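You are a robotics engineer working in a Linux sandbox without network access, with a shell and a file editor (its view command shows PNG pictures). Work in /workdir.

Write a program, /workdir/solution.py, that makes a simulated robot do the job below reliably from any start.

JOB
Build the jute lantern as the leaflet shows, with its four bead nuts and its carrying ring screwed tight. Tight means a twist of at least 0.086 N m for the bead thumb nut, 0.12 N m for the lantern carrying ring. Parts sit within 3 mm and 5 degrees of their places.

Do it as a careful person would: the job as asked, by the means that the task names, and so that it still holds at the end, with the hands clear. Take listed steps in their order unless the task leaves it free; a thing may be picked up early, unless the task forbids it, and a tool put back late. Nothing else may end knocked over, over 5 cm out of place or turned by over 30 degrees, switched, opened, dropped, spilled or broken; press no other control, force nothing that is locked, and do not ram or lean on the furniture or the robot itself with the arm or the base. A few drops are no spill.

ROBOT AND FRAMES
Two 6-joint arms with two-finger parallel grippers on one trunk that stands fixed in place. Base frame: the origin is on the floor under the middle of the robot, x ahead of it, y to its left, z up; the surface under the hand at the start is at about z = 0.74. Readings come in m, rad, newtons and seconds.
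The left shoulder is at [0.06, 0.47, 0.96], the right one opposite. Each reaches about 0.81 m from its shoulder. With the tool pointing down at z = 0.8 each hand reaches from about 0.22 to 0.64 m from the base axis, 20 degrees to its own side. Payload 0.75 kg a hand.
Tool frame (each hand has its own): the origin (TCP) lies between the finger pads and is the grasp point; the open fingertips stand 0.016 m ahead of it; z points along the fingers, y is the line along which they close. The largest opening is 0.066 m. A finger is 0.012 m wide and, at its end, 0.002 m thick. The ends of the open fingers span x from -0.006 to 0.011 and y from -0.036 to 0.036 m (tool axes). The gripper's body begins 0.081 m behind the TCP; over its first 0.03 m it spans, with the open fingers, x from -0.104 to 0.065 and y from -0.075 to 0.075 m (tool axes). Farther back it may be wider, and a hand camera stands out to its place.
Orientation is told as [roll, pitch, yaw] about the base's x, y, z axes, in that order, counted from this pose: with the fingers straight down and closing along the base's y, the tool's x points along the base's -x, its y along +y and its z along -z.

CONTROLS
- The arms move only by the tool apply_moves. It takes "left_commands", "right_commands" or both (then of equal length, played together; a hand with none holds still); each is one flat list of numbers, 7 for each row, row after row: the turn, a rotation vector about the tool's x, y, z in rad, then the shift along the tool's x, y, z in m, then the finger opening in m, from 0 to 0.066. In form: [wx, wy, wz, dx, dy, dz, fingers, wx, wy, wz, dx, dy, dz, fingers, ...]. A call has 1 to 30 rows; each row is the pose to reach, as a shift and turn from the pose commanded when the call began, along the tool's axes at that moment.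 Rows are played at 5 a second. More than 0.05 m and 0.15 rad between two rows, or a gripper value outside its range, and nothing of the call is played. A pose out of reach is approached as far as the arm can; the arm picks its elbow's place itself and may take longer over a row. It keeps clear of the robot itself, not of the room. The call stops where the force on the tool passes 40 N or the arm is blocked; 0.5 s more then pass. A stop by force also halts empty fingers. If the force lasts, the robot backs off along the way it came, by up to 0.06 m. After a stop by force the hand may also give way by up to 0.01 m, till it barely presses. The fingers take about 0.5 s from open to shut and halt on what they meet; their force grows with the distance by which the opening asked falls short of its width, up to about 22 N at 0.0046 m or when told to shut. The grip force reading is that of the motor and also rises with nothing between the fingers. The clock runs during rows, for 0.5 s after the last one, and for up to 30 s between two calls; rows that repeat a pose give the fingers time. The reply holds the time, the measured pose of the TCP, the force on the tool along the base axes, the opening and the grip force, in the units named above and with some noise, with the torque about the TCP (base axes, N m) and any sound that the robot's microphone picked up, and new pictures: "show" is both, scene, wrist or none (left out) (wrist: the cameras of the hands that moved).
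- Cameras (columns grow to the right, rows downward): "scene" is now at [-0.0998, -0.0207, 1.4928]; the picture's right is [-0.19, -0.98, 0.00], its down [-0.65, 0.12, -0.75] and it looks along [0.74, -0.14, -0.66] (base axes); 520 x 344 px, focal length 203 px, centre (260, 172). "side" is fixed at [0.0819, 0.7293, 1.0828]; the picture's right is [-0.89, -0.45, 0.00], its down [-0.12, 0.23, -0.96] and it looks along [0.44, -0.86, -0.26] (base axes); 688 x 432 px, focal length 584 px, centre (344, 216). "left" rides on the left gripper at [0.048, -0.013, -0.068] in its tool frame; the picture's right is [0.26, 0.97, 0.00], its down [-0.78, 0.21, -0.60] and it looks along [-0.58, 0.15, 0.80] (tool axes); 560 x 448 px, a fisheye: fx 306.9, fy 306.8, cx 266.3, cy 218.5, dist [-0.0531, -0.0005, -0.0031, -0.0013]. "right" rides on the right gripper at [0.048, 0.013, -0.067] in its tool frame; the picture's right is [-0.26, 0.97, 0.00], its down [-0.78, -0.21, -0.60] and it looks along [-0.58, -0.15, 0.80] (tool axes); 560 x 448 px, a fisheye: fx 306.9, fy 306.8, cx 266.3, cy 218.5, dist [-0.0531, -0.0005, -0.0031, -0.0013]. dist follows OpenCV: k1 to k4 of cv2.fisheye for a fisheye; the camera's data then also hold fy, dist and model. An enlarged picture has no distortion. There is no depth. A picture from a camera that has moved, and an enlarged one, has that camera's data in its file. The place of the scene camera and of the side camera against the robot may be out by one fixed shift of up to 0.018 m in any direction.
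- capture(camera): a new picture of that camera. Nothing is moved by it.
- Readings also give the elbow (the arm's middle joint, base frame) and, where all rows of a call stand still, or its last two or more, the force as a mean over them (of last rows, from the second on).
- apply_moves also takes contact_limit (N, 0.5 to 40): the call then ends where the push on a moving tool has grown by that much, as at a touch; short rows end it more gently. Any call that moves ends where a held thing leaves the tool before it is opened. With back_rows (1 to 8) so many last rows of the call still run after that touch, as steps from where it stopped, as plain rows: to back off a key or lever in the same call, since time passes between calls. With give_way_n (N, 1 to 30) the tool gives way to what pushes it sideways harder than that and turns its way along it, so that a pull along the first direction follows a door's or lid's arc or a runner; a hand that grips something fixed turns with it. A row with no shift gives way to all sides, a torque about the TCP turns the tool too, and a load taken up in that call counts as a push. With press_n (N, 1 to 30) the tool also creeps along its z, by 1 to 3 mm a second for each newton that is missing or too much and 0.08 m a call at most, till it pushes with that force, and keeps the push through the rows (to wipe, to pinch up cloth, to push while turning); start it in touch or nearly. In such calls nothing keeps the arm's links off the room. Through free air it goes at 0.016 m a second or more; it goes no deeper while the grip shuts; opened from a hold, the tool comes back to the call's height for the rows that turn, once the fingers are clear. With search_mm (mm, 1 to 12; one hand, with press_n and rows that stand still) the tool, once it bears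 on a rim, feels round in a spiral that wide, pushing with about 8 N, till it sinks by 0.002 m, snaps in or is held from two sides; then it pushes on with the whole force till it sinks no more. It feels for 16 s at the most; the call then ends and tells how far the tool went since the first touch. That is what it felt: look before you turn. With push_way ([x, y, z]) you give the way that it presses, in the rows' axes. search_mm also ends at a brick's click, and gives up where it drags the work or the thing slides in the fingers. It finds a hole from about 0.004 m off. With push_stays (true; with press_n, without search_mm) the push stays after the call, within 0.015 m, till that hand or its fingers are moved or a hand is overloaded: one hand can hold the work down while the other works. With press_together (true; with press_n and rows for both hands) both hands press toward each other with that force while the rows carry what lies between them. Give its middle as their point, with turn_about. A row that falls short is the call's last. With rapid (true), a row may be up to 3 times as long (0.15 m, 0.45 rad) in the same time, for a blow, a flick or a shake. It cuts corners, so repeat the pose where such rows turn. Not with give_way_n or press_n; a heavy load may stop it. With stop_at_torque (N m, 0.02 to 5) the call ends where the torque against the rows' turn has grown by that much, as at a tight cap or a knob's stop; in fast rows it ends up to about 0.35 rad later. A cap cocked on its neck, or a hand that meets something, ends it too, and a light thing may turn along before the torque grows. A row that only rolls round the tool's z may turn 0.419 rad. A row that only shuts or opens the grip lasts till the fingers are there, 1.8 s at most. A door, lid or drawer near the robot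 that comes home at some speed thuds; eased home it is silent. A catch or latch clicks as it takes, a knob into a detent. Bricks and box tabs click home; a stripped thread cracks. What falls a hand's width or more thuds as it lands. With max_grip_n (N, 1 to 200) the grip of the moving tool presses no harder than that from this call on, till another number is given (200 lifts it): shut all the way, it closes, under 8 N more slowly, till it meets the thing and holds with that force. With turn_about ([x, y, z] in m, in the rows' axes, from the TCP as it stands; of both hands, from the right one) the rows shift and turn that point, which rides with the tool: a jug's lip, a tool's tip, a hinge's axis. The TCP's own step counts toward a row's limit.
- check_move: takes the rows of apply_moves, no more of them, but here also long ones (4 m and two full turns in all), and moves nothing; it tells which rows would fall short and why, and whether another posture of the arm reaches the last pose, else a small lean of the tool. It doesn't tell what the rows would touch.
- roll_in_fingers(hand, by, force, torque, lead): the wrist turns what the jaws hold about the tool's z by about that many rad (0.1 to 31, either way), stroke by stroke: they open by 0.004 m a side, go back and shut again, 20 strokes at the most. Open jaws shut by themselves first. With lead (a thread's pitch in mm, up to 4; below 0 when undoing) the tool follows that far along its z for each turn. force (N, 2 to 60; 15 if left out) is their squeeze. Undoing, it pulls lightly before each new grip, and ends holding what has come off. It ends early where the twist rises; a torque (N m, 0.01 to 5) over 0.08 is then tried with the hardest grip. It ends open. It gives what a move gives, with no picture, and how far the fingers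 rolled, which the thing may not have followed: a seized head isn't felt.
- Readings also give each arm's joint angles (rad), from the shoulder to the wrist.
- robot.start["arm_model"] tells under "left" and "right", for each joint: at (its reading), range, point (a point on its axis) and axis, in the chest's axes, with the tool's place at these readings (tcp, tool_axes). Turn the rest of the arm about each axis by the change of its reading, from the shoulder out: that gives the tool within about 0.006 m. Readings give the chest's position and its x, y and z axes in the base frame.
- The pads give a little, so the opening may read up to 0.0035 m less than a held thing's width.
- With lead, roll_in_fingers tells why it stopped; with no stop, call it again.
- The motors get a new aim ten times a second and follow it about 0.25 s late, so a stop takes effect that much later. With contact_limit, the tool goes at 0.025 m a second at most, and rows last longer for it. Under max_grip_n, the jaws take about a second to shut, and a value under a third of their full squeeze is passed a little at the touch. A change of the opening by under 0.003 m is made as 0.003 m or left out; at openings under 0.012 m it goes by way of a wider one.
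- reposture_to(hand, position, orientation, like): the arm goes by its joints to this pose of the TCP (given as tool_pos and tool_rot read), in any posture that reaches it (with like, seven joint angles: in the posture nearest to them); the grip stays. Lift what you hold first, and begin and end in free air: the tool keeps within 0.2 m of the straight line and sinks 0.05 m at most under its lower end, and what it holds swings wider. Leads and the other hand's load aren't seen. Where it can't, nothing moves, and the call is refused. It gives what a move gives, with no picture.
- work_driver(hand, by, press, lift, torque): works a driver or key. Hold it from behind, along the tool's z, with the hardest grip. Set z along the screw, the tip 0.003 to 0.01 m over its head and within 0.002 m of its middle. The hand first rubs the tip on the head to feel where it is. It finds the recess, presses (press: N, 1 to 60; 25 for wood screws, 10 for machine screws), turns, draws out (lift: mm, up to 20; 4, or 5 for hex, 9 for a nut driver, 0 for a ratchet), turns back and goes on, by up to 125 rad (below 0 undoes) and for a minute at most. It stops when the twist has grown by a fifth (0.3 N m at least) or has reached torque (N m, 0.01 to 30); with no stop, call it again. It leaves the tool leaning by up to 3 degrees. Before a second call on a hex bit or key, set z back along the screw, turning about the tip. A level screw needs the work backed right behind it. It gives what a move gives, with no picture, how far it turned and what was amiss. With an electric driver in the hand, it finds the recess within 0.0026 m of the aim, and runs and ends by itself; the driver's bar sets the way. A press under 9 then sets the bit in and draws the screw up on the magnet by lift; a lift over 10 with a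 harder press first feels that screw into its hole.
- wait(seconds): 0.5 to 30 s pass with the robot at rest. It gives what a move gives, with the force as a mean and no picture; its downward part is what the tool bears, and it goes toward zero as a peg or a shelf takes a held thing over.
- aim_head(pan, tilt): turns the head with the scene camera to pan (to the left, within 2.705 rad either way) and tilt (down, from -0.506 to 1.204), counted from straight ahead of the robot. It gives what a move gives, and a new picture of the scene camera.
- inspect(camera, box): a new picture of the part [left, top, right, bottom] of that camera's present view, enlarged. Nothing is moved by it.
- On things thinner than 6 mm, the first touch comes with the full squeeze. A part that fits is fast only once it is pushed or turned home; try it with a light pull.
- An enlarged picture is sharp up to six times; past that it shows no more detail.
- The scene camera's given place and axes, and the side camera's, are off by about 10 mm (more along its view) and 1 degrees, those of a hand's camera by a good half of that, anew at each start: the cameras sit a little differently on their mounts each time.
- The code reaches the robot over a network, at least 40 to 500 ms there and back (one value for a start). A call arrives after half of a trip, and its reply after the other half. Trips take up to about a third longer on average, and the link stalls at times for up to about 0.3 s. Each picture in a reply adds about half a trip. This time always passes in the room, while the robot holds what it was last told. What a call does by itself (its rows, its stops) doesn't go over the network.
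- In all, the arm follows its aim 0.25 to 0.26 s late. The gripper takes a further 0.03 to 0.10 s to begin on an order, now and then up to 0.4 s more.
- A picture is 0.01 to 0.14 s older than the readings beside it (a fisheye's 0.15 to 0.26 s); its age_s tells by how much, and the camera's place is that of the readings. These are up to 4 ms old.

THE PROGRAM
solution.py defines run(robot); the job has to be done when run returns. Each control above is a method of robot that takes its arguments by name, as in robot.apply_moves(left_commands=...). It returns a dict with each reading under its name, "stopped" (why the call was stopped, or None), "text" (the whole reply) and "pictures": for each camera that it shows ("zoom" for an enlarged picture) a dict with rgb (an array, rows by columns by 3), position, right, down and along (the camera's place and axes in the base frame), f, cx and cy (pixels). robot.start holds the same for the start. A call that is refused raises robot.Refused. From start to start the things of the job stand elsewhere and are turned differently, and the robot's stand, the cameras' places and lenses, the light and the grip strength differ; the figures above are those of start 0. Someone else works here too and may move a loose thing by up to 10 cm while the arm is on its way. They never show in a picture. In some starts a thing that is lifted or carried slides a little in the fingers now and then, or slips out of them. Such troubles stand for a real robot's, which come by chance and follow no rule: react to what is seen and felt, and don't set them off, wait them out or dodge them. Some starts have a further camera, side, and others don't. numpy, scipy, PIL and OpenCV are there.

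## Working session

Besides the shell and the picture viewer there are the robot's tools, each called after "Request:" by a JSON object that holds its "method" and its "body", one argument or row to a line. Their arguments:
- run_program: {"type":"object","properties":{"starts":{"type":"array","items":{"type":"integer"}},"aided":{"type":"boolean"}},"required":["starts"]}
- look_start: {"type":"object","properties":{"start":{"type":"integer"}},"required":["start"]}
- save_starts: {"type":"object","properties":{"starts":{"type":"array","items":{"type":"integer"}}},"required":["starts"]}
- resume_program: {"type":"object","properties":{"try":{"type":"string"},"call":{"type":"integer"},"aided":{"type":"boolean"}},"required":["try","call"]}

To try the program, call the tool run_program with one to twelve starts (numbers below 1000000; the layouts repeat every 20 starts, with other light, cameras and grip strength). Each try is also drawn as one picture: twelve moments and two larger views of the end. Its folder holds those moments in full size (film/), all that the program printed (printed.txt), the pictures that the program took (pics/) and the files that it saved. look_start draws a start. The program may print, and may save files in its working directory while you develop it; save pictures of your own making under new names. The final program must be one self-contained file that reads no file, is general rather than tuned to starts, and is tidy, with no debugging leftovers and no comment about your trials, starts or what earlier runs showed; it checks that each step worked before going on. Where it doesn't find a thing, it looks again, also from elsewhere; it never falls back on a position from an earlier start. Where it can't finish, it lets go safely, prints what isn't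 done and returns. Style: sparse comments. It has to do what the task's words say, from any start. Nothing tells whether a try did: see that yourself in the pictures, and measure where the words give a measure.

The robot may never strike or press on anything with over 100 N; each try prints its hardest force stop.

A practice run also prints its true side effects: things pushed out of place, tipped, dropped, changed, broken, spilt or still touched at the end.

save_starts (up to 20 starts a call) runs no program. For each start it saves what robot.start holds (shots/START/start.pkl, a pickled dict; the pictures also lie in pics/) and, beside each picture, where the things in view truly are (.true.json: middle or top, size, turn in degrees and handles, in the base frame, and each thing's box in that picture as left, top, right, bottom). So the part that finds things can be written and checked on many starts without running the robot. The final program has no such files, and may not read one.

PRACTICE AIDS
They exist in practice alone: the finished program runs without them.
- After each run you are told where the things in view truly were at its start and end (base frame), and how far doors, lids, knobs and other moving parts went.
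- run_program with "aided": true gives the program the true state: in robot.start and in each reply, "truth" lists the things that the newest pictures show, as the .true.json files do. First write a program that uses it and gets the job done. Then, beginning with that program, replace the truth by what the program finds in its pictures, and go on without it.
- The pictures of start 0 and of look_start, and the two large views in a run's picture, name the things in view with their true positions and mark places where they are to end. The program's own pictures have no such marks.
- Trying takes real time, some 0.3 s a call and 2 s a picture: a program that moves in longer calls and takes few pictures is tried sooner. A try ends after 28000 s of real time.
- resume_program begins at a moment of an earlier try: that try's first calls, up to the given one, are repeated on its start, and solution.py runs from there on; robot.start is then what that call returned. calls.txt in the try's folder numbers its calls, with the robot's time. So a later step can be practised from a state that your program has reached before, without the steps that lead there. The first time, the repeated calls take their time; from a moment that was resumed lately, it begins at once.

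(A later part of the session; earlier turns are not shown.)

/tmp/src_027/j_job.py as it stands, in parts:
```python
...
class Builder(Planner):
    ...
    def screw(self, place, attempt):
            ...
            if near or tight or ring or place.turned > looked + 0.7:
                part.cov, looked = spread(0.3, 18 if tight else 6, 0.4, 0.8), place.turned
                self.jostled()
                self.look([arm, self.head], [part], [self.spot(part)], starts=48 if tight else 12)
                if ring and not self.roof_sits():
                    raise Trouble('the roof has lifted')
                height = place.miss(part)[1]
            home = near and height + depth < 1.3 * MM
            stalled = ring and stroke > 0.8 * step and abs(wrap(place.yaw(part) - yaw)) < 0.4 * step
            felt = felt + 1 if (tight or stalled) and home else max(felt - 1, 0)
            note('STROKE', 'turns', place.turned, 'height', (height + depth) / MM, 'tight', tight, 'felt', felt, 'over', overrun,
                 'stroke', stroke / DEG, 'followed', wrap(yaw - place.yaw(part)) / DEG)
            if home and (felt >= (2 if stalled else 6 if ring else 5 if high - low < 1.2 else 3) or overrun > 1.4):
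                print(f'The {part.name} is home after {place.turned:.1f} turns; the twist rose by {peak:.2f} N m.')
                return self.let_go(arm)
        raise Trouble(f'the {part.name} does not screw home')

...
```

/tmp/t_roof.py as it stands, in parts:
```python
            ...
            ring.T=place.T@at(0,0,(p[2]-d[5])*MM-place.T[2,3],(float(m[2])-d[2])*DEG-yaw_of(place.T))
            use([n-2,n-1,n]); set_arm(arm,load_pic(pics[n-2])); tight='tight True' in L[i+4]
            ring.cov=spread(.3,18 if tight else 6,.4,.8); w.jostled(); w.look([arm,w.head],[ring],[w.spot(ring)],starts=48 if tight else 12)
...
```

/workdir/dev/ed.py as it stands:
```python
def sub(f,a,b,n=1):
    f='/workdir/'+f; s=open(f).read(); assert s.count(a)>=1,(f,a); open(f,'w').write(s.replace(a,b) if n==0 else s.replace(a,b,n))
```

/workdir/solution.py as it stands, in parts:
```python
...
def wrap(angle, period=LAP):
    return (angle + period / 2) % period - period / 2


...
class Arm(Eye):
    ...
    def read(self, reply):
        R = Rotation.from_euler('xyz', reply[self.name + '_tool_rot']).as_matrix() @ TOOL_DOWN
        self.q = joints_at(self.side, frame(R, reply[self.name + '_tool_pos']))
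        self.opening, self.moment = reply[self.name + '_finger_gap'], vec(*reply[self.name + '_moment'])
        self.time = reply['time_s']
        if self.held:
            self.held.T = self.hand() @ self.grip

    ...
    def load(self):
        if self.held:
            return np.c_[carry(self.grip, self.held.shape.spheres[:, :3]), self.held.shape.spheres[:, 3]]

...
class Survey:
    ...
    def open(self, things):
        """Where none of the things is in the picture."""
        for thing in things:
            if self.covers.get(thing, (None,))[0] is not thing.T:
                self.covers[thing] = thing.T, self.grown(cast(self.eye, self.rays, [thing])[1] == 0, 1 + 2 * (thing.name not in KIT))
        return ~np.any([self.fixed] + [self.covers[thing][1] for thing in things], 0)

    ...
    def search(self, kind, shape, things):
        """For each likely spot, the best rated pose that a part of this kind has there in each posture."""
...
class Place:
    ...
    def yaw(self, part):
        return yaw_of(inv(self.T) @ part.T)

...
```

```bash
cd /workdir; export OPENBLAS_NUM_THREADS=1; sed -i 's/use(\[n-2,n-1,n\]); set_arm(arm,load_pic(pics\[n-2\]));/ns=[k for k in (n-2,n-1,n) if k in pics]; use(ns); set_arm(arm,load_pic(pics[ns[0]])); arm.close_up=lambda c,p,r,z=len(ns)==3:[View(arm.robot.inspect(0,0)["pictures"]["zoom"],c)] if z else [];/' /tmp/t_roof.py; python3 /tmp/t_roof.py 208 215 210 & python3 /tmp/t_roof.py 217 202 219; wait
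```

```text
208 33 False [h0.3 f86/86] [h0.3 f93/93] [h0.1 f9/8] [h-0.0 f10/10] [h-0.1 f9/9] [h-0.0 f8/8] [h0.0 f11/11] [h0.2 f11/11] [h0.1 f6/6] [h-0.2 f9/10] [h-0.1 f7/7] [h-0.1 f2/2] base p[-1.29  0.41  0.01] lean[-0.   -0.01] yaw-2.9 roof p[ -0.89   0.05 118.98] lean[0.37 0.45] yaw-2.4 ring p[ -0.38   0.36 186.24] lean[0.42 0.48] yaw72.4
215 35 False [h0.1 f9/9] [h-0.1 f10/10] [h-0.3 f10/10] [h-0.4 f10/10] [h-0.3 f9/9] [h-0.3 f10/10] [h0.1 f10/10] [h0.2 f8/8] [h0.1 f11/11] [h-0.0 f8/8] [h-0.1 f0/0] [h-0.1 f-0/-0] base p[1.77 0.12 0.01] lean[ 0.   -0.01] yaw-2.4 roof p[  0.11   0.76 118.96] lean[0.02 0.34] yaw178.1 ring p[  0.21   1.04 186.27] lean[0.13 0.49] yaw175.1
210 23 False [h0.2 f64/65] [h0.2 f10/10] [h0.3 f10/10] [h0.3 f10/10] [h0.3 f9/9] [h-0.2 f9/9] [h-0.2 f9/10] [h-0.1 f10/10] [h0.0 f9/9] [h0.3 f9/9] [h0.3 f8/8] [h0.3 f1/1] base p[0.99 0.38 0.  ] lean[-0.  0.] yaw-1.8 roof p[  1.09   0.51 118.9 ] lean[ 0.23 -0.15] yaw-92.2 ring p[  1.33   0.16 186.61] lean[0.14 0.07] yaw24.0
217 37 False [h0.3 f8/4] [h0.4 f5/9] [h0.6 f10/11] [h0.7 f8/8] [h0.7 f8/9] [h0.7 f10/9] [h0.5 f9/9] [h0.2 f9/-169] [h-0.2 f9/-173] [h-0.3 f5/7] [h0.4 f-161/-163] [h-0.3 f-2/-2] base p[0.23 1.26 0.01] lean[ 0.   -0.01] yaw-1.2 roof p[  0.99   1.07 118.69] lean[-0.15  0.69] yaw-1.6 ring p[  1.14   1.47 185.83] lean[-0.24  0.46] yaw12.0
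202 33 False [h0.7 f88/88] [h0.4 f95/95] [h0.3 f10/10] [h0.1 f9/9] [h0.1 f10/10] [h0.3 f10/10] [h0.4 f9/9] [h0.5 f10/10] [h0.4 f9/9] [h0.2 f5/5] [h0.2 f6/6] [h0.2 f-0/-0] base p[0.57 0.03 0.  ] lean[0. 0.] yaw-2.2 roof p[  1.01   0.24 118.94] lean[ 0.18 -0.14] yaw178.5 ring p[  1.24   0.16 186.5 ] lean[0.25 0.02] yaw-88.8
219 34 False [h0.4 f71/71] [h0.4 f8/9] [h0.5 f10/10] [h0.4 f11/11] [h-0.1 f8/8] [h0.0 f10/10] [h-0.2 f9/9] [h-0.3 f9/9] [h-0.2 f9/9] [h-0.6 f9/9] [h-0.7 f8/8] [h-0.6 f2/2] base p[1.37 0.51 0.01] lean[-0. -0.] yaw-1.9 roof p[  0.77   0.61 119.13] lean[0.22 0.09] yaw-2.1 ring p[  1.4    0.84 185.9 ] lean[0.24 0.08] yaw-122.1
```

```bash
cd /workdir; export OPENBLAS_NUM_THREADS=1; python3 - <<'E'
exec(open('dev/ed.py').read())
sub('src/j_job.py',"abs(wrap(place.yaw(part) - yaw)) < 0.4 * step","abs(np.sin(place.yaw(part) - yaw)) < 0.4 * step")
E
python3 dev/mock.py --ring --nut 3 | tail -1; python3 tools/build.py solution.py; python3 -B -c "import solution; print(solution.run)"; rm -rf /tmp/src_027; cp -r src /tmp/src_027
```

```text
3 1292s cpu8 | nut: picR0.8 insR0.1 arcR160@20 292s | nut: picR0.6 insR0.1 arcR216@0 234s | nut: picR0.6 insR0.1 arcR212@0 234s | nut: picR0.6 insR0.1 arcR212@0 224s | rin: picR0.9 insR0.7 arcR212@0 308s
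2527 lines
<function run at 0x7f21bf49bd80>
```

Request:
{"method": "run_program", "body": {
  "starts": [301,302,304,305,306,308,309,312,313,314,317,318]
}}

```text
start 301: the program ran to its end; ended at 3902 s after 2315 calls; force stops 0; side effects: none; picture: runs/027_start301/film.png
truly, at the start (base frame, m): brass candle socket middle [0.478, 0.235, 0.758], turned -5.0 degrees; battery candle middle [0.479, -0.422, 0.777], turned 36.0 degrees; grooved lantern post middle [0.425, 0.155, 0.802], turned 90.0 degrees; grooved lantern post middle [0.425, 0.09, 0.802], turned -180.0 degrees; grooved lantern post middle [0.425, -0.18, 0.802], turned 90.0 degrees; grooved lantern post middle [0.425, -0.245, 0.802], turned -180.0 degrees; rosette panel middle [0.535, 0.29, 0.8], turned -90.0 degrees; rosette panel middle [0.635, -0.38, 0.8], turned -90.0 degrees; lattice panel middle [0.535, -0.38, 0.8], turned -90.0 degrees; lattice panel middle [0.635, 0.29, 0.8], turned -90.0 degrees; lantern top plate middle [0.59, 0.145, 0.761], turned -90.0 degrees; lantern roof middle [0.579, -0.22, 0.787], turned -72.0 degrees; bead thumb nut middle [0.356, 0.261, 0.752], turned 158.0 degrees; bead thumb nut middle [0.368, -0.042, 0.756], turned -43.0 degrees; bead thumb nut middle [0.38, 0.18, 0.756], turned 96.0 degrees; bead thumb nut middle [0.347, -0.162, 0.75], turned -97.0 degrees
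truly, at the end (base frame, m): brass candle socket middle [0.555, -0.045, 0.77], turned -111.0 degrees; battery candle middle [0.556, -0.046, 0.793], turned 21.0 degrees; grooved lantern post middle [0.602, 0.001, 0.814], turned 179.0 degrees; grooved lantern post middle [0.51, 0.002, 0.814], turned -91.0 degrees; grooved lantern post middle [0.509, -0.09, 0.814], turned -1.0 degrees; grooved lantern post middle [0.601, -0.091, 0.814], turned 89.0 degrees; rosette panel middle [0.601, -0.046, 0.816], turned -91.0 degrees; rosette panel middle [0.51, -0.044, 0.816], turned -90.0 degrees; lattice panel middle [0.556, -0.09, 0.816], turned 179.0 degrees; lattice panel middle [0.557, 0.001, 0.816], turned -1.0 degrees; lantern top plate middle [0.556, -0.045, 0.871], turned -91.0 degrees; lantern roof middle [0.556, -0.045, 0.906], turned -2.0 degrees; bead thumb nut middle [0.51, 0.002, 0.882], turned -82.0 degrees; bead thumb nut middle [0.509, -0.09, 0.882], turned -58.0 degrees; bead thumb nut middle [0.602, 0.001, 0.882], turned 101.0 degrees; bead thumb nut middle [0.601, -0.091, 0.882], turned -166.0 degrees
Setback with the socket: the socket has tilted in the hand.
Setback with the panel: the left arm does not reach that far.
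The nut is home after 6.4 turns; the twist rose by 0.23 N m.
The nut is home after 6.2 turns; the twist rose by 0.19 N m.
The nut is home after 6.4 turns; the twist rose by 0.20 N m.
The nut is home after 6.5 turns; the twist rose by 0.25 N m.
The ring is home after 5.9 turns; the twist rose by 0.23 N m.
The lantern is built.

start 302: the program ran to its end; ended at 3876 s after 2302 calls; force stops 0; side effects: none; picture: runs/027_start302/film.png
truly, at the start (base frame, m): brass candle socket middle [0.398, 0.289, 0.758], turned 88.0 degrees; battery candle middle [0.505, -0.459, 0.768], turned 65.0 degrees; grooved lantern post middle [0.425, 0.155, 0.802], turned 90.0 degrees; grooved lantern post middle [0.425, 0.09, 0.802], turned 180.0 degrees; grooved lantern post middle [0.425, -0.18, 0.802], turned 90.0 degrees; grooved lantern post middle [0.425, -0.245, 0.802], turned 180.0 degrees; rosette panel middle [0.535, 0.29, 0.8], turned -90.0 degrees; rosette panel middle [0.635, -0.38, 0.8], turned -90.0 degrees; lattice panel middle [0.535, -0.38, 0.8], turned -90.0 degrees; lattice panel middle [0.635, 0.29, 0.8], turned -90.0 degrees; lantern top plate middle [0.59, 0.145, 0.761], turned -90.0 degrees; lantern roof middle [0.536, -0.204, 0.787], turned -4.0 degrees; bead thumb nut middle [0.388, -0.141, 0.756], turned 80.0 degrees; bead thumb nut middle [0.4, -0.068, 0.756], turned 150.0 degrees; bead thumb nut middle [0.388, 0.05, 0.756], turned 169.0 degrees; bead thumb nut middle [0.421, -0.295, 0.756], turned 177.0 degrees
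truly, at the end (base frame, m): brass candle socket middle [0.554, -0.044, 0.77], turned 161.0 degrees; battery candle middle [0.553, -0.045, 0.793], turned 28.0 degrees; grooved lantern post middle [0.601, 0.001, 0.814], turned 179.0 degrees; grooved lantern post middle [0.508, -0.09, 0.814], turned -1.0 degrees; grooved lantern post middle [0.6, -0.091, 0.814], turned 89.0 degrees; grooved lantern post middle [0.509, 0.003, 0.814], turned -91.0 degrees; rosette panel middle [0.509, -0.044, 0.816], turned -90.0 degrees; rosette panel middle [0.6, -0.046, 0.816], turned -91.0 degrees; lattice panel middle [0.554, 0.001, 0.816], turned 179.0 degrees; lattice panel middle [0.554, -0.09, 0.816], turned 179.0 degrees; lantern top plate middle [0.554, -0.044, 0.871], turned -91.0 degrees; lantern roof middle [0.554, -0.044, 0.906], turned -92.0 degrees; bead thumb nut middle [0.601, 0.001, 0.882], turned 108.0 degrees; bead thumb nut middle [0.509, 0.002, 0.882], turned 63.0 degrees; bead thumb nut middle [0.508, -0.09, 0.882], turned 83.0 degrees; bead thumb nut middle [0.6, -0.091, 0.882], turned -103.0 degrees
Setback with the socket: the socket has tilted in the hand.
The nut is home after 6.4 turns; the twist rose by 0.27 N m.
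The nut is home after 6.3 turns; the twist rose by 0.31 N m.
The nut is home after 6.2 turns; the twist rose by 0.18 N m.
The nut is home after 6.3 turns; the twist rose by 0.20 N m.
Setback with the ring: the right arm was stopped in row 9 (right hand): the held thing left the tool; the commanded pose is now the measured one.
The ring is home after 6.1 turns; the twist rose by 0.62 N m.
The lantern is built.

start 304: the program ran to its end; ended at 2809 s after 1828 calls; force stops 0; side effects: none; picture: runs/027_start304/film.png
truly, at the start (base frame, m): brass candle socket middle [0.318, 0.289, 0.758], turned -17.0 degrees; battery candle middle [0.399, -0.422, 0.777], turned 87.0 degrees; grooved lantern post middle [0.325, 0.105, 0.802], turned 90.0 degrees; grooved lantern post middle [0.325, 0.04, 0.802], turned -180.0 degrees; grooved lantern post middle [0.325, -0.23, 0.802], turned 90.0 degrees; grooved lantern post middle [0.325, -0.295, 0.802], turned -180.0 degrees; rosette panel middle [0.435, 0.24, 0.8], turned -90.0 degrees; rosette panel middle [0.535, -0.43, 0.8], turned -90.0 degrees; lattice panel middle [0.435, -0.43, 0.8], turned -90.0 degrees; lattice panel middle [0.535, 0.24, 0.8], turned -90.0 degrees; lantern top plate middle [0.49, 0.095, 0.761], turned -90.0 degrees; lantern roof middle [0.486, -0.259, 0.787], turned -170.0 degrees; bead thumb nut middle [0.289, -0.081, 0.756], turned 90.0 degrees; bead thumb nut middle [0.282, -0.168, 0.756], turned 173.0 degrees; bead thumb nut middle [0.375, -0.319, 0.756], turned 107.0 degrees; bead thumb nut middle [0.266, -0.282, 0.756], turned -115.0 degrees
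truly, at the end (base frame, m): brass candle socket middle [0.456, -0.094, 0.77], turned -60.0 degrees; battery candle middle [0.456, -0.094, 0.793], turned 176.0 degrees; grooved lantern post middle [0.409, -0.139, 0.814], turned -1.0 degrees; grooved lantern post middle [0.41, -0.047, 0.814], turned -91.0 degrees; grooved lantern post middle [0.502, -0.049, 0.814], turned 179.0 degrees; grooved lantern post middle [0.501, -0.141, 0.814], turned 89.0 degrees; rosette panel middle [0.411, -0.093, 0.816], turned 89.0 degrees; rosette panel middle [0.501, -0.095, 0.816], turned -90.0 degrees; lattice panel middle [0.456, -0.048, 0.816], turned 179.0 degrees; lattice panel middle [0.455, -0.141, 0.816], turned 179.0 degrees; lantern top plate middle [0.455, -0.094, 0.871], turned -92.0 degrees; lantern roof middle [0.455, -0.094, 0.906], turned 177.0 degrees; bead thumb nut middle [0.41, -0.048, 0.882], turned -132.0 degrees; bead thumb nut middle [0.502, -0.049, 0.882], turned 99.0 degrees; bead thumb nut middle [0.501, -0.141, 0.882], turned -166.0 degrees; bead thumb nut middle [0.409, -0.14, 0.882], turned -99.0 degrees
The nut is home after 6.2 turns; the twist rose by 0.17 N m.
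The nut is home after 6.2 turns; the twist rose by 0.21 N m.
The nut is home after 6.3 turns; the twist rose by 0.17 N m.
The nut is home after 6.3 turns; the twist rose by 0.25 N m.
The ring is home after 6.1 turns; the twist rose by 0.19 N m.
The lantern is built.

start 305: the program ran to its end; ended at 3184 s after 1795 calls; force stops 0; side effects: none; picture: runs/027_start305/film.png
truly, at the start (base frame, m): brass candle socket middle [0.413, 0.119, 0.758], turned 77.0 degrees; battery candle middle [0.543, -0.468, 0.777], turned 28.0 degrees; grooved lantern post middle [0.375, 0.055, 0.802], turned 90.0 degrees; grooved lantern post middle [0.375, -0.01, 0.802], turned 180.0 degrees; grooved lantern post middle [0.375, -0.28, 0.802], turned 90.0 degrees; grooved lantern post middle [0.375, -0.345, 0.802], turned 180.0 degrees; rosette panel middle [0.485, 0.19, 0.8], turned -90.0 degrees; rosette panel middle [0.585, -0.48, 0.8], turned -90.0 degrees; lattice panel middle [0.485, -0.48, 0.8], turned -90.0 degrees; lattice panel middle [0.585, 0.19, 0.8], turned -90.0 degrees; lantern top plate middle [0.54, 0.045, 0.761], turned -90.0 degrees; lantern roof middle [0.517, -0.345, 0.787], turned 178.0 degrees; bead thumb nut middle [0.297, -0.189, 0.75], turned 93.0 degrees; bead thumb nut middle [0.336, 0.062, 0.756], turned -29.0 degrees; bead thumb nut middle [0.316, -0.349, 0.756], turned 149.0 degrees; bead thumb nut middle [0.417, -0.29, 0.756], turned 39.0 degrees
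truly, at the end (base frame, m): brass candle socket middle [0.505, -0.146, 0.77], turned -2.0 degrees; battery candle middle [0.505, -0.146, 0.793], turned -65.0 degrees; grooved lantern post middle [0.458, -0.19, 0.814], turned -1.0 degrees; grooved lantern post middle [0.46, -0.098, 0.814], turned -91.0 degrees; grooved lantern post middle [0.552, -0.1, 0.814], turned 179.0 degrees; grooved lantern post middle [0.55, -0.192, 0.814], turned 89.0 degrees; rosette panel middle [0.459, -0.145, 0.816], turned -91.0 degrees; rosette panel middle [0.55, -0.147, 0.816], turned 89.0 degrees; lattice panel middle [0.505, -0.1, 0.816], turned -1.0 degrees; lattice panel middle [0.503, -0.191, 0.816], turned 179.0 degrees; lantern top plate middle [0.505, -0.145, 0.871], turned 0.0 degrees; lantern roof middle [0.505, -0.145, 0.906], turned 178.0 degrees; bead thumb nut middle [0.46, -0.098, 0.882], turned 166.0 degrees; bead thumb nut middle [0.55, -0.192, 0.882], turned -146.0 degrees; bead thumb nut middle [0.458, -0.19, 0.882], turned 148.0 degrees; bead thumb nut middle [0.552, -0.1, 0.882], turned -137.0 degrees
The nut is home after 6.2 turns; the twist rose by 0.20 N m.
The nut is home after 6.2 turns; the twist rose by 0.21 N m.
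The nut is home after 6.2 turns; the twist rose by 0.21 N m.
The nut is home after 6.3 turns; the twist rose by 0.18 N m.
The ring is home after 6.0 turns; the twist rose by 0.54 N m.
The lantern is built.

start 306: the program ran to its end; ended at 2930 s after 1883 calls; force stops 0; side effects: none; picture: runs/027_start306/film.png
truly, at the start (base frame, m): brass candle socket middle [0.406, 0.264, 0.758], turned 32.0 degrees; battery candle middle [0.626, -0.409, 0.777], turned 117.0 degrees; grooved lantern post middle [0.375, 0.105, 0.802], turned 90.0 degrees; grooved lantern post middle [0.375, 0.04, 0.802], turned 180.0 degrees; grooved lantern post middle [0.375, -0.23, 0.802], turned 90.0 degrees; grooved lantern post middle [0.375, -0.295, 0.802], turned 180.0 degrees; rosette panel middle [0.485, 0.24, 0.8], turned -90.0 degrees; rosette panel middle [0.585, -0.43, 0.8], turned -90.0 degrees; lattice panel middle [0.485, -0.43, 0.8], turned -90.0 degrees; lattice panel middle [0.585, 0.24, 0.8], turned -90.0 degrees; lantern top plate middle [0.54, 0.095, 0.761], turned -90.0 degrees; lantern roof middle [0.54, -0.285, 0.787], turned -90.0 degrees; bead thumb nut middle [0.423, 0.127, 0.756], turned -133.0 degrees; bead thumb nut middle [0.334, -0.296, 0.756], turned 72.0 degrees; bead thumb nut middle [0.297, -0.063, 0.75], turned 100.0 degrees; bead thumb nut middle [0.33, -0.21, 0.756], turned -51.0 degrees
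truly, at the end (base frame, m): brass candle socket middle [0.506, -0.095, 0.77], turned 3.0 degrees; battery candle middle [0.506, -0.094, 0.793], turned 19.0 degrees; grooved lantern post middle [0.459, -0.14, 0.814], turned -1.0 degrees; grooved lantern post middle [0.46, -0.048, 0.814], turned -90.0 degrees; grooved lantern post middle [0.552, -0.049, 0.814], turned 179.0 degrees; grooved lantern post middle [0.55, -0.141, 0.814], turned 90.0 degrees; rosette panel middle [0.46, -0.093, 0.816], turned -91.0 degrees; rosette panel middle [0.55, -0.095, 0.816], turned -91.0 degrees; lattice panel middle [0.506, -0.048, 0.816], turned 179.0 degrees; lattice panel middle [0.505, -0.14, 0.816], turned 179.0 degrees; lantern top plate middle [0.505, -0.095, 0.871], turned -91.0 degrees; lantern roof middle [0.505, -0.095, 0.906], turned -92.0 degrees; bead thumb nut middle [0.459, -0.14, 0.882], turned -120.0 degrees; bead thumb nut middle [0.552, -0.049, 0.882], turned -101.0 degrees; bead thumb nut middle [0.551, -0.141, 0.882], turned -87.0 degrees; bead thumb nut middle [0.46, -0.048, 0.882], turned 157.0 degrees
The nut is home after 6.2 turns; the twist rose by 0.23 N m.
The nut is home after 6.4 turns; the twist rose by 0.20 N m.
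The nut is home after 6.2 turns; the twist rose by 0.28 N m.
The nut is home after 6.2 turns; the twist rose by 0.15 N m.
The ring is home after 6.0 turns; the twist rose by 0.49 N m.
The lantern is built.

start 308: the program ran to its end; ended at 3400 s after 2130 calls; force stops 0; side effects: none; picture: runs/027_start308/film.png
truly, at the start (base frame, m): brass candle socket middle [0.43, 0.163, 0.758], turned 139.0 degrees; battery candle middle [0.681, -0.378, 0.777], turned -42.0 degrees; grooved lantern post middle [0.425, 0.105, 0.802], turned 90.0 degrees; grooved lantern post middle [0.425, 0.04, 0.802], turned -180.0 degrees; grooved lantern post middle [0.425, -0.23, 0.802], turned 90.0 degrees; grooved lantern post middle [0.425, -0.295, 0.802], turned -180.0 degrees; rosette panel middle [0.535, 0.24, 0.8], turned -90.0 degrees; rosette panel middle [0.635, -0.43, 0.8], turned -90.0 degrees; lattice panel middle [0.535, -0.43, 0.8], turned -90.0 degrees; lattice panel middle [0.635, 0.24, 0.8], turned -90.0 degrees; lantern top plate middle [0.59, 0.095, 0.761], turned -90.0 degrees; lantern roof middle [0.58, -0.242, 0.787], turned -176.0 degrees; bead thumb nut middle [0.355, -0.161, 0.752], turned -115.0 degrees; bead thumb nut middle [0.376, 0.032, 0.756], turned 67.0 degrees; bead thumb nut middle [0.425, -0.182, 0.756], turned 46.0 degrees; bead thumb nut middle [0.377, -0.444, 0.756], turned -105.0 degrees
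truly, at the end (base frame, m): brass candle socket middle [0.554, -0.094, 0.77], turned 145.0 degrees; grooved lantern post middle [0.508, -0.14, 0.814], turned -1.0 degrees; grooved lantern post middle [0.509, -0.048, 0.814], turned -91.0 degrees; grooved lantern post middle [0.601, -0.049, 0.814], turned 179.0 degrees; grooved lantern post middle [0.6, -0.141, 0.814], turned 89.0 degrees; rosette panel middle [0.6, -0.094, 0.816], turned -91.0 degrees; rosette panel middle [0.508, -0.094, 0.816], turned -91.0 degrees; lattice panel middle [0.555, -0.048, 0.816], turned 179.0 degrees; lattice panel middle [0.553, -0.14, 0.816], turned 179.0 degrees; lantern top plate middle [0.554, -0.095, 0.871], turned 180.0 degrees; lantern roof middle [0.555, -0.095, 0.906], turned 178.0 degrees; bead thumb nut middle [0.508, -0.14, 0.882], turned 64.0 degrees; bead thumb nut middle [0.509, -0.048, 0.882], turned -42.0 degrees; bead thumb nut middle [0.601, -0.049, 0.882], turned -55.0 degrees; bead thumb nut middle [0.6, -0.141, 0.882], turned -156.0 degrees; lantern carrying ring middle [0.555, -0.095, 0.963], turned 74.0 degrees
The nut is home after 6.3 turns; the twist rose by 0.20 N m.
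The nut is home after 6.3 turns; the twist rose by 0.15 N m.
The nut is home after 6.2 turns; the twist rose by 0.22 N m.
The nut is home after 6.2 turns; the twist rose by 0.20 N m.
The ring is home after 6.1 turns; the twist rose by 0.53 N m.
The lantern is built.

start 309: the program ran to its end; ended at 3100 s after 1897 calls; force stops 0; side effects: none; picture: runs/027_start309/film.png
truly, at the start (base frame, m): brass candle socket middle [0.411, 0.254, 0.756], turned 133.0 degrees; battery candle middle [0.375, -0.405, 0.777], turned 113.0 degrees; grooved lantern post middle [0.375, 0.055, 0.802], turned 90.0 degrees; grooved lantern post middle [0.375, -0.01, 0.802], turned -180.0 degrees; grooved lantern post middle [0.375, -0.28, 0.802], turned 90.0 degrees; grooved lantern post middle [0.375, -0.345, 0.802], turned -180.0 degrees; rosette panel middle [0.485, 0.19, 0.8], turned -90.0 degrees; rosette panel middle [0.585, -0.48, 0.8], turned -90.0 degrees; lattice panel middle [0.485, -0.48, 0.8], turned -90.0 degrees; lattice panel middle [0.585, 0.19, 0.8], turned -90.0 degrees; lantern top plate middle [0.54, 0.045, 0.761], turned -90.0 degrees; lantern roof middle [0.527, -0.324, 0.787], turned 89.0 degrees; bead thumb nut middle [0.297, 0.056, 0.75], turned 90.0 degrees; bead thumb nut middle [0.328, -0.103, 0.756], turned 16.0 degrees; bead thumb nut middle [0.319, -0.383, 0.756], turned -94.0 degrees; bead thumb nut middle [0.321, -0.482, 0.756], turned 24.0 degrees
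truly, at the end (base frame, m): brass candle socket middle [0.506, -0.144, 0.77], turned 145.0 degrees; battery candle middle [0.507, -0.143, 0.793], turned 53.0 degrees; grooved lantern post middle [0.459, -0.19, 0.814], turned -1.0 degrees; grooved lantern post middle [0.461, -0.097, 0.814], turned -91.0 degrees; grooved lantern post middle [0.552, -0.099, 0.814], turned 179.0 degrees; grooved lantern post middle [0.551, -0.191, 0.814], turned 89.0 degrees; rosette panel middle [0.461, -0.143, 0.816], turned -91.0 degrees; rosette panel middle [0.552, -0.145, 0.816], turned 90.0 degrees; lattice panel middle [0.507, -0.098, 0.816], turned 179.0 degrees; lattice panel middle [0.506, -0.19, 0.816], turned 179.0 degrees; lantern top plate middle [0.506, -0.145, 0.871], turned 0.0 degrees; lantern roof middle [0.506, -0.145, 0.906], turned 89.0 degrees; bead thumb nut middle [0.552, -0.099, 0.882], turned 67.0 degrees; bead thumb nut middle [0.551, -0.191, 0.882], turned 62.0 degrees; bead thumb nut middle [0.459, -0.19, 0.882], turned -86.0 degrees; bead thumb nut middle [0.46, -0.098, 0.882], turned 110.0 degrees
Setback with the socket: the socket is not where it was.
The nut is home after 6.2 turns; the twist rose by 0.21 N m.
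The nut is home after 6.2 turns; the twist rose by 0.16 N m.
The nut is home after 6.3 turns; the twist rose by 0.21 N m.
The nut is home after 6.2 turns; the twist rose by 0.17 N m.
The ring is home after 6.1 turns; the twist rose by 0.26 N m.
The lantern is built.

start 312: the program ran to its end; ended at 3043 s after 1991 calls; force stops 0; side effects: none; picture: runs/027_start312/film.png
truly, at the start (base frame, m): brass candle socket middle [0.369, 0.286, 0.758], turned -25.0 degrees; battery candle middle [0.437, -0.428, 0.777], turned 16.0 degrees; grooved lantern post middle [0.375, 0.155, 0.802], turned 90.0 degrees; grooved lantern post middle [0.375, 0.09, 0.802], turned 180.0 degrees; grooved lantern post middle [0.375, -0.18, 0.802], turned 90.0 degrees; grooved lantern post middle [0.375, -0.245, 0.802], turned 180.0 degrees; rosette panel middle [0.485, 0.29, 0.8], turned -90.0 degrees; rosette panel middle [0.585, -0.38, 0.8], turned -90.0 degrees; lattice panel middle [0.485, -0.38, 0.8], turned -90.0 degrees; lattice panel middle [0.585, 0.29, 0.8], turned -90.0 degrees; lantern top plate middle [0.54, 0.145, 0.761], turned -90.0 degrees; lantern roof middle [0.54, -0.235, 0.787], turned -90.0 degrees; bead thumb nut middle [0.331, -0.095, 0.756], turned 130.0 degrees; bead thumb nut middle [0.336, -0.03, 0.756], turned 25.0 degrees; bead thumb nut middle [0.437, -0.248, 0.756], turned 115.0 degrees; bead thumb nut middle [0.317, -0.194, 0.756], turned 72.0 degrees
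truly, at the end (base frame, m): brass candle socket middle [0.505, -0.044, 0.77], turned -175.0 degrees; battery candle middle [0.505, -0.044, 0.793], turned -23.0 degrees; grooved lantern post middle [0.46, 0.003, 0.814], turned -91.0 degrees; grooved lantern post middle [0.552, 0.001, 0.814], turned 179.0 degrees; grooved lantern post middle [0.458, -0.09, 0.814], turned 0.0 degrees; grooved lantern post middle [0.55, -0.091, 0.814], turned 89.0 degrees; rosette panel middle [0.458, -0.044, 0.816], turned -91.0 degrees; rosette panel middle [0.55, -0.045, 0.816], turned -91.0 degrees; lattice panel middle [0.504, -0.09, 0.816], turned -1.0 degrees; lattice panel middle [0.505, 0.002, 0.816], turned -1.0 degrees; lantern top plate middle [0.505, -0.045, 0.871], turned -91.0 degrees; lantern roof middle [0.505, -0.045, 0.906], turned -2.0 degrees; bead thumb nut middle [0.46, 0.002, 0.882], turned 97.0 degrees; bead thumb nut middle [0.552, 0.001, 0.882], turned -42.0 degrees; bead thumb nut middle [0.551, -0.091, 0.882], turned 22.0 degrees; bead thumb nut middle [0.459, -0.09, 0.882], turned 130.0 degrees
The nut is home after 6.2 turns; the twist rose by 0.27 N m.
The nut is home after 6.2 turns; the twist rose by 0.33 N m.
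The nut is home after 6.2 turns; the twist rose by 0.28 N m.
The nut is home after 6.3 turns; the twist rose by 0.32 N m.
The ring is home after 6.0 turns; the twist rose by 0.44 N m.
The lantern is built.

start 313: the program ran to its end; ended at 3737 s after 1813 calls; force stops 0; side effects: none; picture: runs/027_start313/film.png
truly, at the start (base frame, m): brass candle socket middle [0.399, 0.243, 0.758], turned 4.0 degrees; battery candle middle [0.347, -0.555, 0.768], turned 26.0 degrees; grooved lantern post middle [0.375, 0.055, 0.802], turned 90.0 degrees; grooved lantern post middle [0.375, -0.01, 0.802], turned -180.0 degrees; grooved lantern post middle [0.375, -0.28, 0.802], turned 90.0 degrees; grooved lantern post middle [0.375, -0.345, 0.802], turned -180.0 degrees; rosette panel middle [0.485, 0.19, 0.8], turned -90.0 degrees; rosette panel middle [0.585, -0.48, 0.8], turned -90.0 degrees; lattice panel middle [0.485, -0.48, 0.8], turned -90.0 degrees; lattice panel middle [0.585, 0.19, 0.8], turned -90.0 degrees; lantern top plate middle [0.54, 0.045, 0.761], turned -90.0 degrees; lantern roof middle [0.54, -0.335, 0.787], turned -90.0 degrees; bead thumb nut middle [0.296, -0.199, 0.75], turned -96.0 degrees; bead thumb nut middle [0.317, 0.103, 0.756], turned -44.0 degrees; bead thumb nut middle [0.434, -0.31, 0.756], turned 57.0 degrees; bead thumb nut middle [0.34, -0.117, 0.756], turned -88.0 degrees
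truly, at the end (base frame, m): brass candle socket middle [0.506, -0.145, 0.77], turned -41.0 degrees; battery candle middle [0.505, -0.145, 0.793], turned 17.0 degrees; grooved lantern post middle [0.459, -0.19, 0.814], turned -1.0 degrees; grooved lantern post middle [0.46, -0.098, 0.814], turned -91.0 degrees; grooved lantern post middle [0.552, -0.099, 0.814], turned 179.0 degrees; grooved lantern post middle [0.55, -0.192, 0.814], turned 89.0 degrees; rosette panel middle [0.46, -0.144, 0.816], turned -91.0 degrees; rosette panel middle [0.551, -0.146, 0.816], turned 89.0 degrees; lattice panel middle [0.505, -0.098, 0.816], turned -1.0 degrees; lattice panel middle [0.504, -0.19, 0.816], turned 178.0 degrees; lantern top plate middle [0.505, -0.145, 0.871], turned 0.0 degrees; lantern roof middle [0.505, -0.145, 0.906], turned -92.0 degrees; bead thumb nut middle [0.46, -0.098, 0.882], turned 80.0 degrees; bead thumb nut middle [0.459, -0.19, 0.882], turned -120.0 degrees; bead thumb nut middle [0.551, -0.191, 0.882], turned -166.0 degrees; bead thumb nut middle [0.552, -0.099, 0.882], turned 123.0 degrees
The nut is home after 6.3 turns; the twist rose by 0.14 N m.
The nut is home after 6.2 turns; the twist rose by 0.22 N m.
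The nut is home after 6.3 turns; the twist rose by 0.18 N m.
The nut is home after 6.4 turns; the twist rose by 0.15 N m.
The ring is home after 6.1 turns; the twist rose by 0.48 N m.
The lantern is built.

start 314: the program ran to its end; ended at 3675 s after 1811 calls; force stops 0; side effects: none; picture: runs/027_start314/film.png
truly, at the start (base frame, m): brass candle socket middle [0.633, 0.218, 0.758], turned -167.0 degrees; battery candle middle [0.406, -0.354, 0.777], turned -108.0 degrees; grooved lantern post middle [0.375, 0.105, 0.802], turned 90.0 degrees; grooved lantern post middle [0.375, 0.04, 0.802], turned -180.0 degrees; grooved lantern post middle [0.375, -0.23, 0.802], turned 90.0 degrees; grooved lantern post middle [0.375, -0.295, 0.802], turned -180.0 degrees; rosette panel middle [0.485, 0.24, 0.8], turned -90.0 degrees; rosette panel middle [0.585, -0.43, 0.8], turned -90.0 degrees; lattice panel middle [0.485, -0.43, 0.8], turned -90.0 degrees; lattice panel middle [0.585, 0.24, 0.8], turned -90.0 degrees; lantern top plate middle [0.54, 0.095, 0.761], turned -90.0 degrees; lantern roof middle [0.548, -0.27, 0.787], turned -80.0 degrees; bead thumb nut middle [0.324, -0.031, 0.756], turned 28.0 degrees; bead thumb nut middle [0.306, -0.38, 0.752], turned 60.0 degrees; bead thumb nut middle [0.325, -0.289, 0.756], turned -138.0 degrees; bead thumb nut middle [0.3, 0.094, 0.75], turned 87.0 degrees
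truly, at the end (base frame, m): brass candle socket middle [0.505, -0.095, 0.77], turned -125.0 degrees; battery candle middle [0.504, -0.095, 0.793], turned -19.0 degrees; grooved lantern post middle [0.459, -0.14, 0.814], turned -1.0 degrees; grooved lantern post middle [0.46, -0.048, 0.814], turned -91.0 degrees; grooved lantern post middle [0.552, -0.049, 0.814], turned 179.0 degrees; grooved lantern post middle [0.55, -0.141, 0.814], turned 89.0 degrees; rosette panel middle [0.46, -0.095, 0.816], turned -90.0 degrees; rosette panel middle [0.55, -0.096, 0.816], turned -91.0 degrees; lattice panel middle [0.505, -0.049, 0.816], turned -1.0 degrees; lattice panel middle [0.504, -0.14, 0.816], turned 179.0 degrees; lantern top plate middle [0.505, -0.095, 0.871], turned -91.0 degrees; lantern roof middle [0.505, -0.095, 0.906], turned -92.0 degrees; bead thumb nut middle [0.46, -0.048, 0.882], turned 12.0 degrees; bead thumb nut middle [0.459, -0.14, 0.882], turned -162.0 degrees; bead thumb nut middle [0.551, -0.141, 0.882], turned 95.0 degrees; bead thumb nut middle [0.552, -0.049, 0.882], turned 111.0 degrees
The nut is home after 6.2 turns; the twist rose by 0.18 N m.
The nut is home after 6.4 turns; the twist rose by 0.14 N m.
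The nut is home after 6.2 turns; the twist rose by 0.24 N m.
The nut is home after 6.2 turns; the twist rose by 0.23 N m.
The ring is home after 6.0 turns; the twist rose by 0.57 N m.
The lantern is built.

start 317: the program ran to its end; ended at 3302 s after 1960 calls; force stops 0; side effects: none; picture: runs/027_start317/film.png
truly, at the start (base frame, m): brass candle socket middle [0.312, 0.372, 0.758], turned 97.0 degrees; battery candle middle [0.356, -0.28, 0.777], turned 178.0 degrees; grooved lantern post middle [0.325, 0.205, 0.802], turned 90.0 degrees; grooved lantern post middle [0.325, 0.14, 0.802], turned -180.0 degrees; grooved lantern post middle [0.325, -0.13, 0.802], turned 90.0 degrees; grooved lantern post middle [0.325, -0.195, 0.802], turned -180.0 degrees; rosette panel middle [0.435, 0.34, 0.8], turned -90.0 degrees; rosette panel middle [0.535, -0.33, 0.8], turned -90.0 degrees; lattice panel middle [0.435, -0.33, 0.8], turned -90.0 degrees; lattice panel middle [0.535, 0.34, 0.8], turned -90.0 degrees; lantern top plate middle [0.49, 0.195, 0.761], turned -90.0 degrees; lantern roof middle [0.49, -0.185, 0.787], turned -90.0 degrees; bead thumb nut middle [0.381, 0.198, 0.756], turned 106.0 degrees; bead thumb nut middle [0.274, -0.068, 0.756], turned -133.0 degrees; bead thumb nut middle [0.279, -0.194, 0.756], turned -140.0 degrees; bead thumb nut middle [0.294, -0.235, 0.756], turned 1.0 degrees
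truly, at the end (base frame, m): brass candle socket middle [0.455, 0.006, 0.77], turned 169.0 degrees; battery candle middle [0.455, 0.006, 0.793], turned -4.0 degrees; grooved lantern post middle [0.502, 0.051, 0.814], turned 180.0 degrees; grooved lantern post middle [0.41, 0.052, 0.814], turned -91.0 degrees; grooved lantern post middle [0.409, -0.04, 0.814], turned 1.0 degrees; grooved lantern post middle [0.501, -0.041, 0.814], turned 89.0 degrees; rosette panel middle [0.501, 0.004, 0.816], turned 90.0 degrees; rosette panel middle [0.409, 0.006, 0.816], turned -91.0 degrees; lattice panel middle [0.454, -0.04, 0.816], turned -1.0 degrees; lattice panel middle [0.455, 0.051, 0.816], turned -1.0 degrees; lantern top plate middle [0.456, 0.006, 0.871], turned 180.0 degrees; lantern roof middle [0.456, 0.006, 0.906], turned -92.0 degrees; bead thumb nut middle [0.502, 0.051, 0.882], turned -104.0 degrees; bead thumb nut middle [0.41, 0.052, 0.882], turned -33.0 degrees; bead thumb nut middle [0.409, -0.04, 0.882], turned -111.0 degrees; bead thumb nut middle [0.501, -0.041, 0.882], turned -152.0 degrees
Setback with the candle: the candle has tilted in the hand.
The nut is home after 6.2 turns; the twist rose by 0.16 N m.
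The nut is home after 6.2 turns; the twist rose by 0.18 N m.
The nut is home after 6.3 turns; the twist rose by 0.21 N m.
The nut is home after 6.3 turns; the twist rose by 0.16 N m.
The ring is home after 6.1 turns; the twist rose by 0.11 N m.
The lantern is built.

start 318: the program ran to its end; ended at 2569 s after 1683 calls; force stops 0; side effects: none; picture: runs/027_start318/film.png
truly, at the start (base frame, m): brass candle socket middle [0.363, 0.234, 0.758], turned 98.0 degrees; battery candle middle [0.491, -0.483, 0.777], turned 119.0 degrees; grooved lantern post middle [0.325, 0.055, 0.802], turned 90.0 degrees; grooved lantern post middle [0.325, -0.01, 0.802], turned 180.0 degrees; grooved lantern post middle [0.325, -0.28, 0.802], turned 90.0 degrees; grooved lantern post middle [0.325, -0.345, 0.802], turned 180.0 degrees; rosette panel middle [0.435, 0.19, 0.8], turned -90.0 degrees; rosette panel middle [0.535, -0.48, 0.8], turned -90.0 degrees; lattice panel middle [0.435, -0.48, 0.8], turned -90.0 degrees; lattice panel middle [0.535, 0.19, 0.8], turned -90.0 degrees; lantern top plate middle [0.49, 0.045, 0.761], turned -90.0 degrees; lantern roof middle [0.49, -0.335, 0.787], turned -90.0 degrees; bead thumb nut middle [0.312, -0.115, 0.756], turned -170.0 degrees; bead thumb nut middle [0.377, -0.351, 0.756], turned 116.0 degrees; bead thumb nut middle [0.281, -0.446, 0.756], turned -115.0 degrees; bead thumb nut middle [0.274, -0.12, 0.756], turned -15.0 degrees
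truly, at the end (base frame, m): brass candle socket middle [0.456, -0.144, 0.77], turned 53.0 degrees; battery candle middle [0.457, -0.144, 0.793], turned 27.0 degrees; grooved lantern post middle [0.409, -0.19, 0.814], turned -1.0 degrees; grooved lantern post middle [0.41, -0.098, 0.814], turned -91.0 degrees; grooved lantern post middle [0.502, -0.099, 0.814], turned 179.0 degrees; grooved lantern post middle [0.501, -0.191, 0.814], turned 89.0 degrees; rosette panel middle [0.41, -0.143, 0.816], turned -91.0 degrees; rosette panel middle [0.501, -0.145, 0.816], turned -91.0 degrees; lattice panel middle [0.457, -0.098, 0.816], turned 179.0 degrees; lattice panel middle [0.456, -0.19, 0.816], turned 179.0 degrees; lantern top plate middle [0.456, -0.144, 0.871], turned 180.0 degrees; lantern roof middle [0.456, -0.144, 0.906], turned 88.0 degrees; bead thumb nut middle [0.409, -0.19, 0.882], turned 85.0 degrees; bead thumb nut middle [0.501, -0.191, 0.882], turned 86.0 degrees; bead thumb nut middle [0.502, -0.099, 0.882], turned 164.0 degrees; bead thumb nut middle [0.41, -0.098, 0.882], turned 94.0 degrees
Setback with the nut: the right arm was stopped in row 11 (right hand): the held thing left the tool; the commanded pose is now the measured one.
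The nut is home after 6.4 turns; the twist rose by 0.22 N m.
The nut is home after 6.2 turns; the twist rose by 0.15 N m.
The nut is home after 6.2 turns; the twist rose by 0.17 N m.
The nut is home after 6.2 turns; the twist rose by 0.23 N m.
The ring is home after 6.0 turns; the twist rose by 0.32 N m.
The lantern is built.
```

```bash
cd /workdir; cp solution.py /tmp/solution_027.py; ls runs/027_start317; tail -42 runs/027_start317/calls.txt | paste - - - ; python3 - <<'E'
import pickle
d=pickle.load(open('runs/027_start317/servo.pkl','rb')) if __import__('os').path.exists('runs/027_start317/servo.pkl') else None
print(type(d))
E
python3 - <<'E'
import re,glob
for f in sorted(glob.glob('runs/02[56]_*/log.txt')):
    t=open(f).read()
    if 'ARC ring' not in t or 'RIGHTING' in t: continue
    t=t[t.index('ARC ring'):]; y0=float(re.search(r'\]     ring .*yaw(\S+)',t)[1]); r0=float(re.search(r'likeliest roof .*yaw(\S+)',t)[1])
    ys=[float(x) for x in re.findall(r'likeliest ring .*yaw(\S+)',t)]; rs=[float(x) for x in re.findall(r'likeliest roof .*yaw(\S+)',t)]
    tw=re.findall(r'twist (\S+) \w+ gap (\S+)',t)
    print(f[5:17],*[f"{((y0-r0)-(y-r)+90)%180-90:.0f}:{-float(w[0]):.2f}{'d' if float(w[1])>20 else 'x'}" for y,r,w in zip(ys[-7:],rs[-7:],tw[-7:])])
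E
```

```text
calls.txt
film
film.png
pics
printed.txt
solution.py
1919 3242.5 s apply_moves	1920 3244.0 s apply_moves	1921 3245.5 s apply_moves
1922 3247.0 s apply_moves	1923 3247.2 s capture	1924 3247.5 s inspect
1925 3249.5 s apply_moves	1926 3251.3 s apply_moves	1927 3252.8 s apply_moves
1928 3253.0 s capture	1929 3253.3 s inspect	1930 3254.7 s apply_moves
1931 3255.8 s apply_moves	1932 3256.9 s apply_moves	1933 3258.6 s apply_moves
1934 3260.9 s apply_moves	1935 3262.4 s apply_moves	1936 3262.6 s capture
1937 3262.9 s inspect	1938 3264.3 s apply_moves	1939 3265.6 s apply_moves
1940 3267.2 s apply_moves	1941 3268.8 s apply_moves	1942 3270.2 s apply_moves
1943 3273.9 s apply_moves	1944 3274.1 s capture	1945 3274.4 s inspect
1946 3278.2 s apply_moves	1947 3279.7 s apply_moves	1948 3281.2 s apply_moves
1949 3282.7 s apply_moves	1950 3286.4 s apply_moves	1951 3286.6 s capture
1952 3286.9 s inspect	1953 3288.3 s apply_moves	1954 3289.4 s apply_moves
1955 3292.3 s apply_moves	1956 3299.0 s apply_moves	1957 3301.3 s apply_moves
1958 3301.5 s inspect	1959 3301.9 s inspect	1960 3302.2 s inspect
<class 'NoneType'>
025_start155 21:0.12d -72:0.15x 20:0.05d -73:0.09x 19:0.05d -71:0.05x 22:0.22d
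025_start157 -43:-0.06d -37:-0.05d -24:0.06d -12:0.07d -4:0.26d 2:0.29x 4:0.57x
025_start167 -45:0.01x -36:0.03x -27:0.03x -17:0.11x -8:0.17d -0:0.23d 2:0.27d
025_start168 -40:-0.04d -30:0.03d -19:-0.03d -11:0.13d -2:0.24d 3:0.23d 3:0.12d
026_start200 -35:-0.10x -26:-0.07x -17:0.10x -8:0.15x 0:0.26x 5:0.63x 4:0.15d
026_start202 -38:0.05d -29:0.02d -19:0.03d -10:0.05d -5:0.22d 0:0.25d -0:0.73x
026_start203 -44:0.07x -35:0.04x -26:0.05x -16:0.14x -7:0.24d 1:0.25d 2:0.27d
026_start207 -45:0.06x -36:0.07x -26:0.07x -16:0.12x -8:0.23x 1:0.25d 2:0.18d
026_start208 -46:0.01d -35:-0.07d -24:0.05d -18:0.12d -9:0.22d -2:0.26x 1:0.57x
026_start210 -46:0.06x -36:0.05x -27:0.06x -18:0.13x -8:0.19x -0:0.26d 1:0.21d
026_start211 -45:0.06x -36:0.05x -25:0.11x -17:0.15x -8:0.19x 0:0.29d 1:0.26d
026_start215 -34:-0.06x -24:0.04x -15:0.09x -4:0.24x 4:0.15d 4:0.10d 3:0.22d
026_start216 -46:0.02x -36:0.01x -26:0.07x -18:0.06x -10:0.15x -2:0.22x 2:0.20d
026_start217 -48:0.00d -38:0.02d -28:0.08d -20:-0.07d -13:0.13d 3:0.32d 2:0.64x
026_start219 -45:0.07x -36:0.03x -26:0.05x -18:0.10x -9:0.16x -1:0.24x 1:0.58x
```

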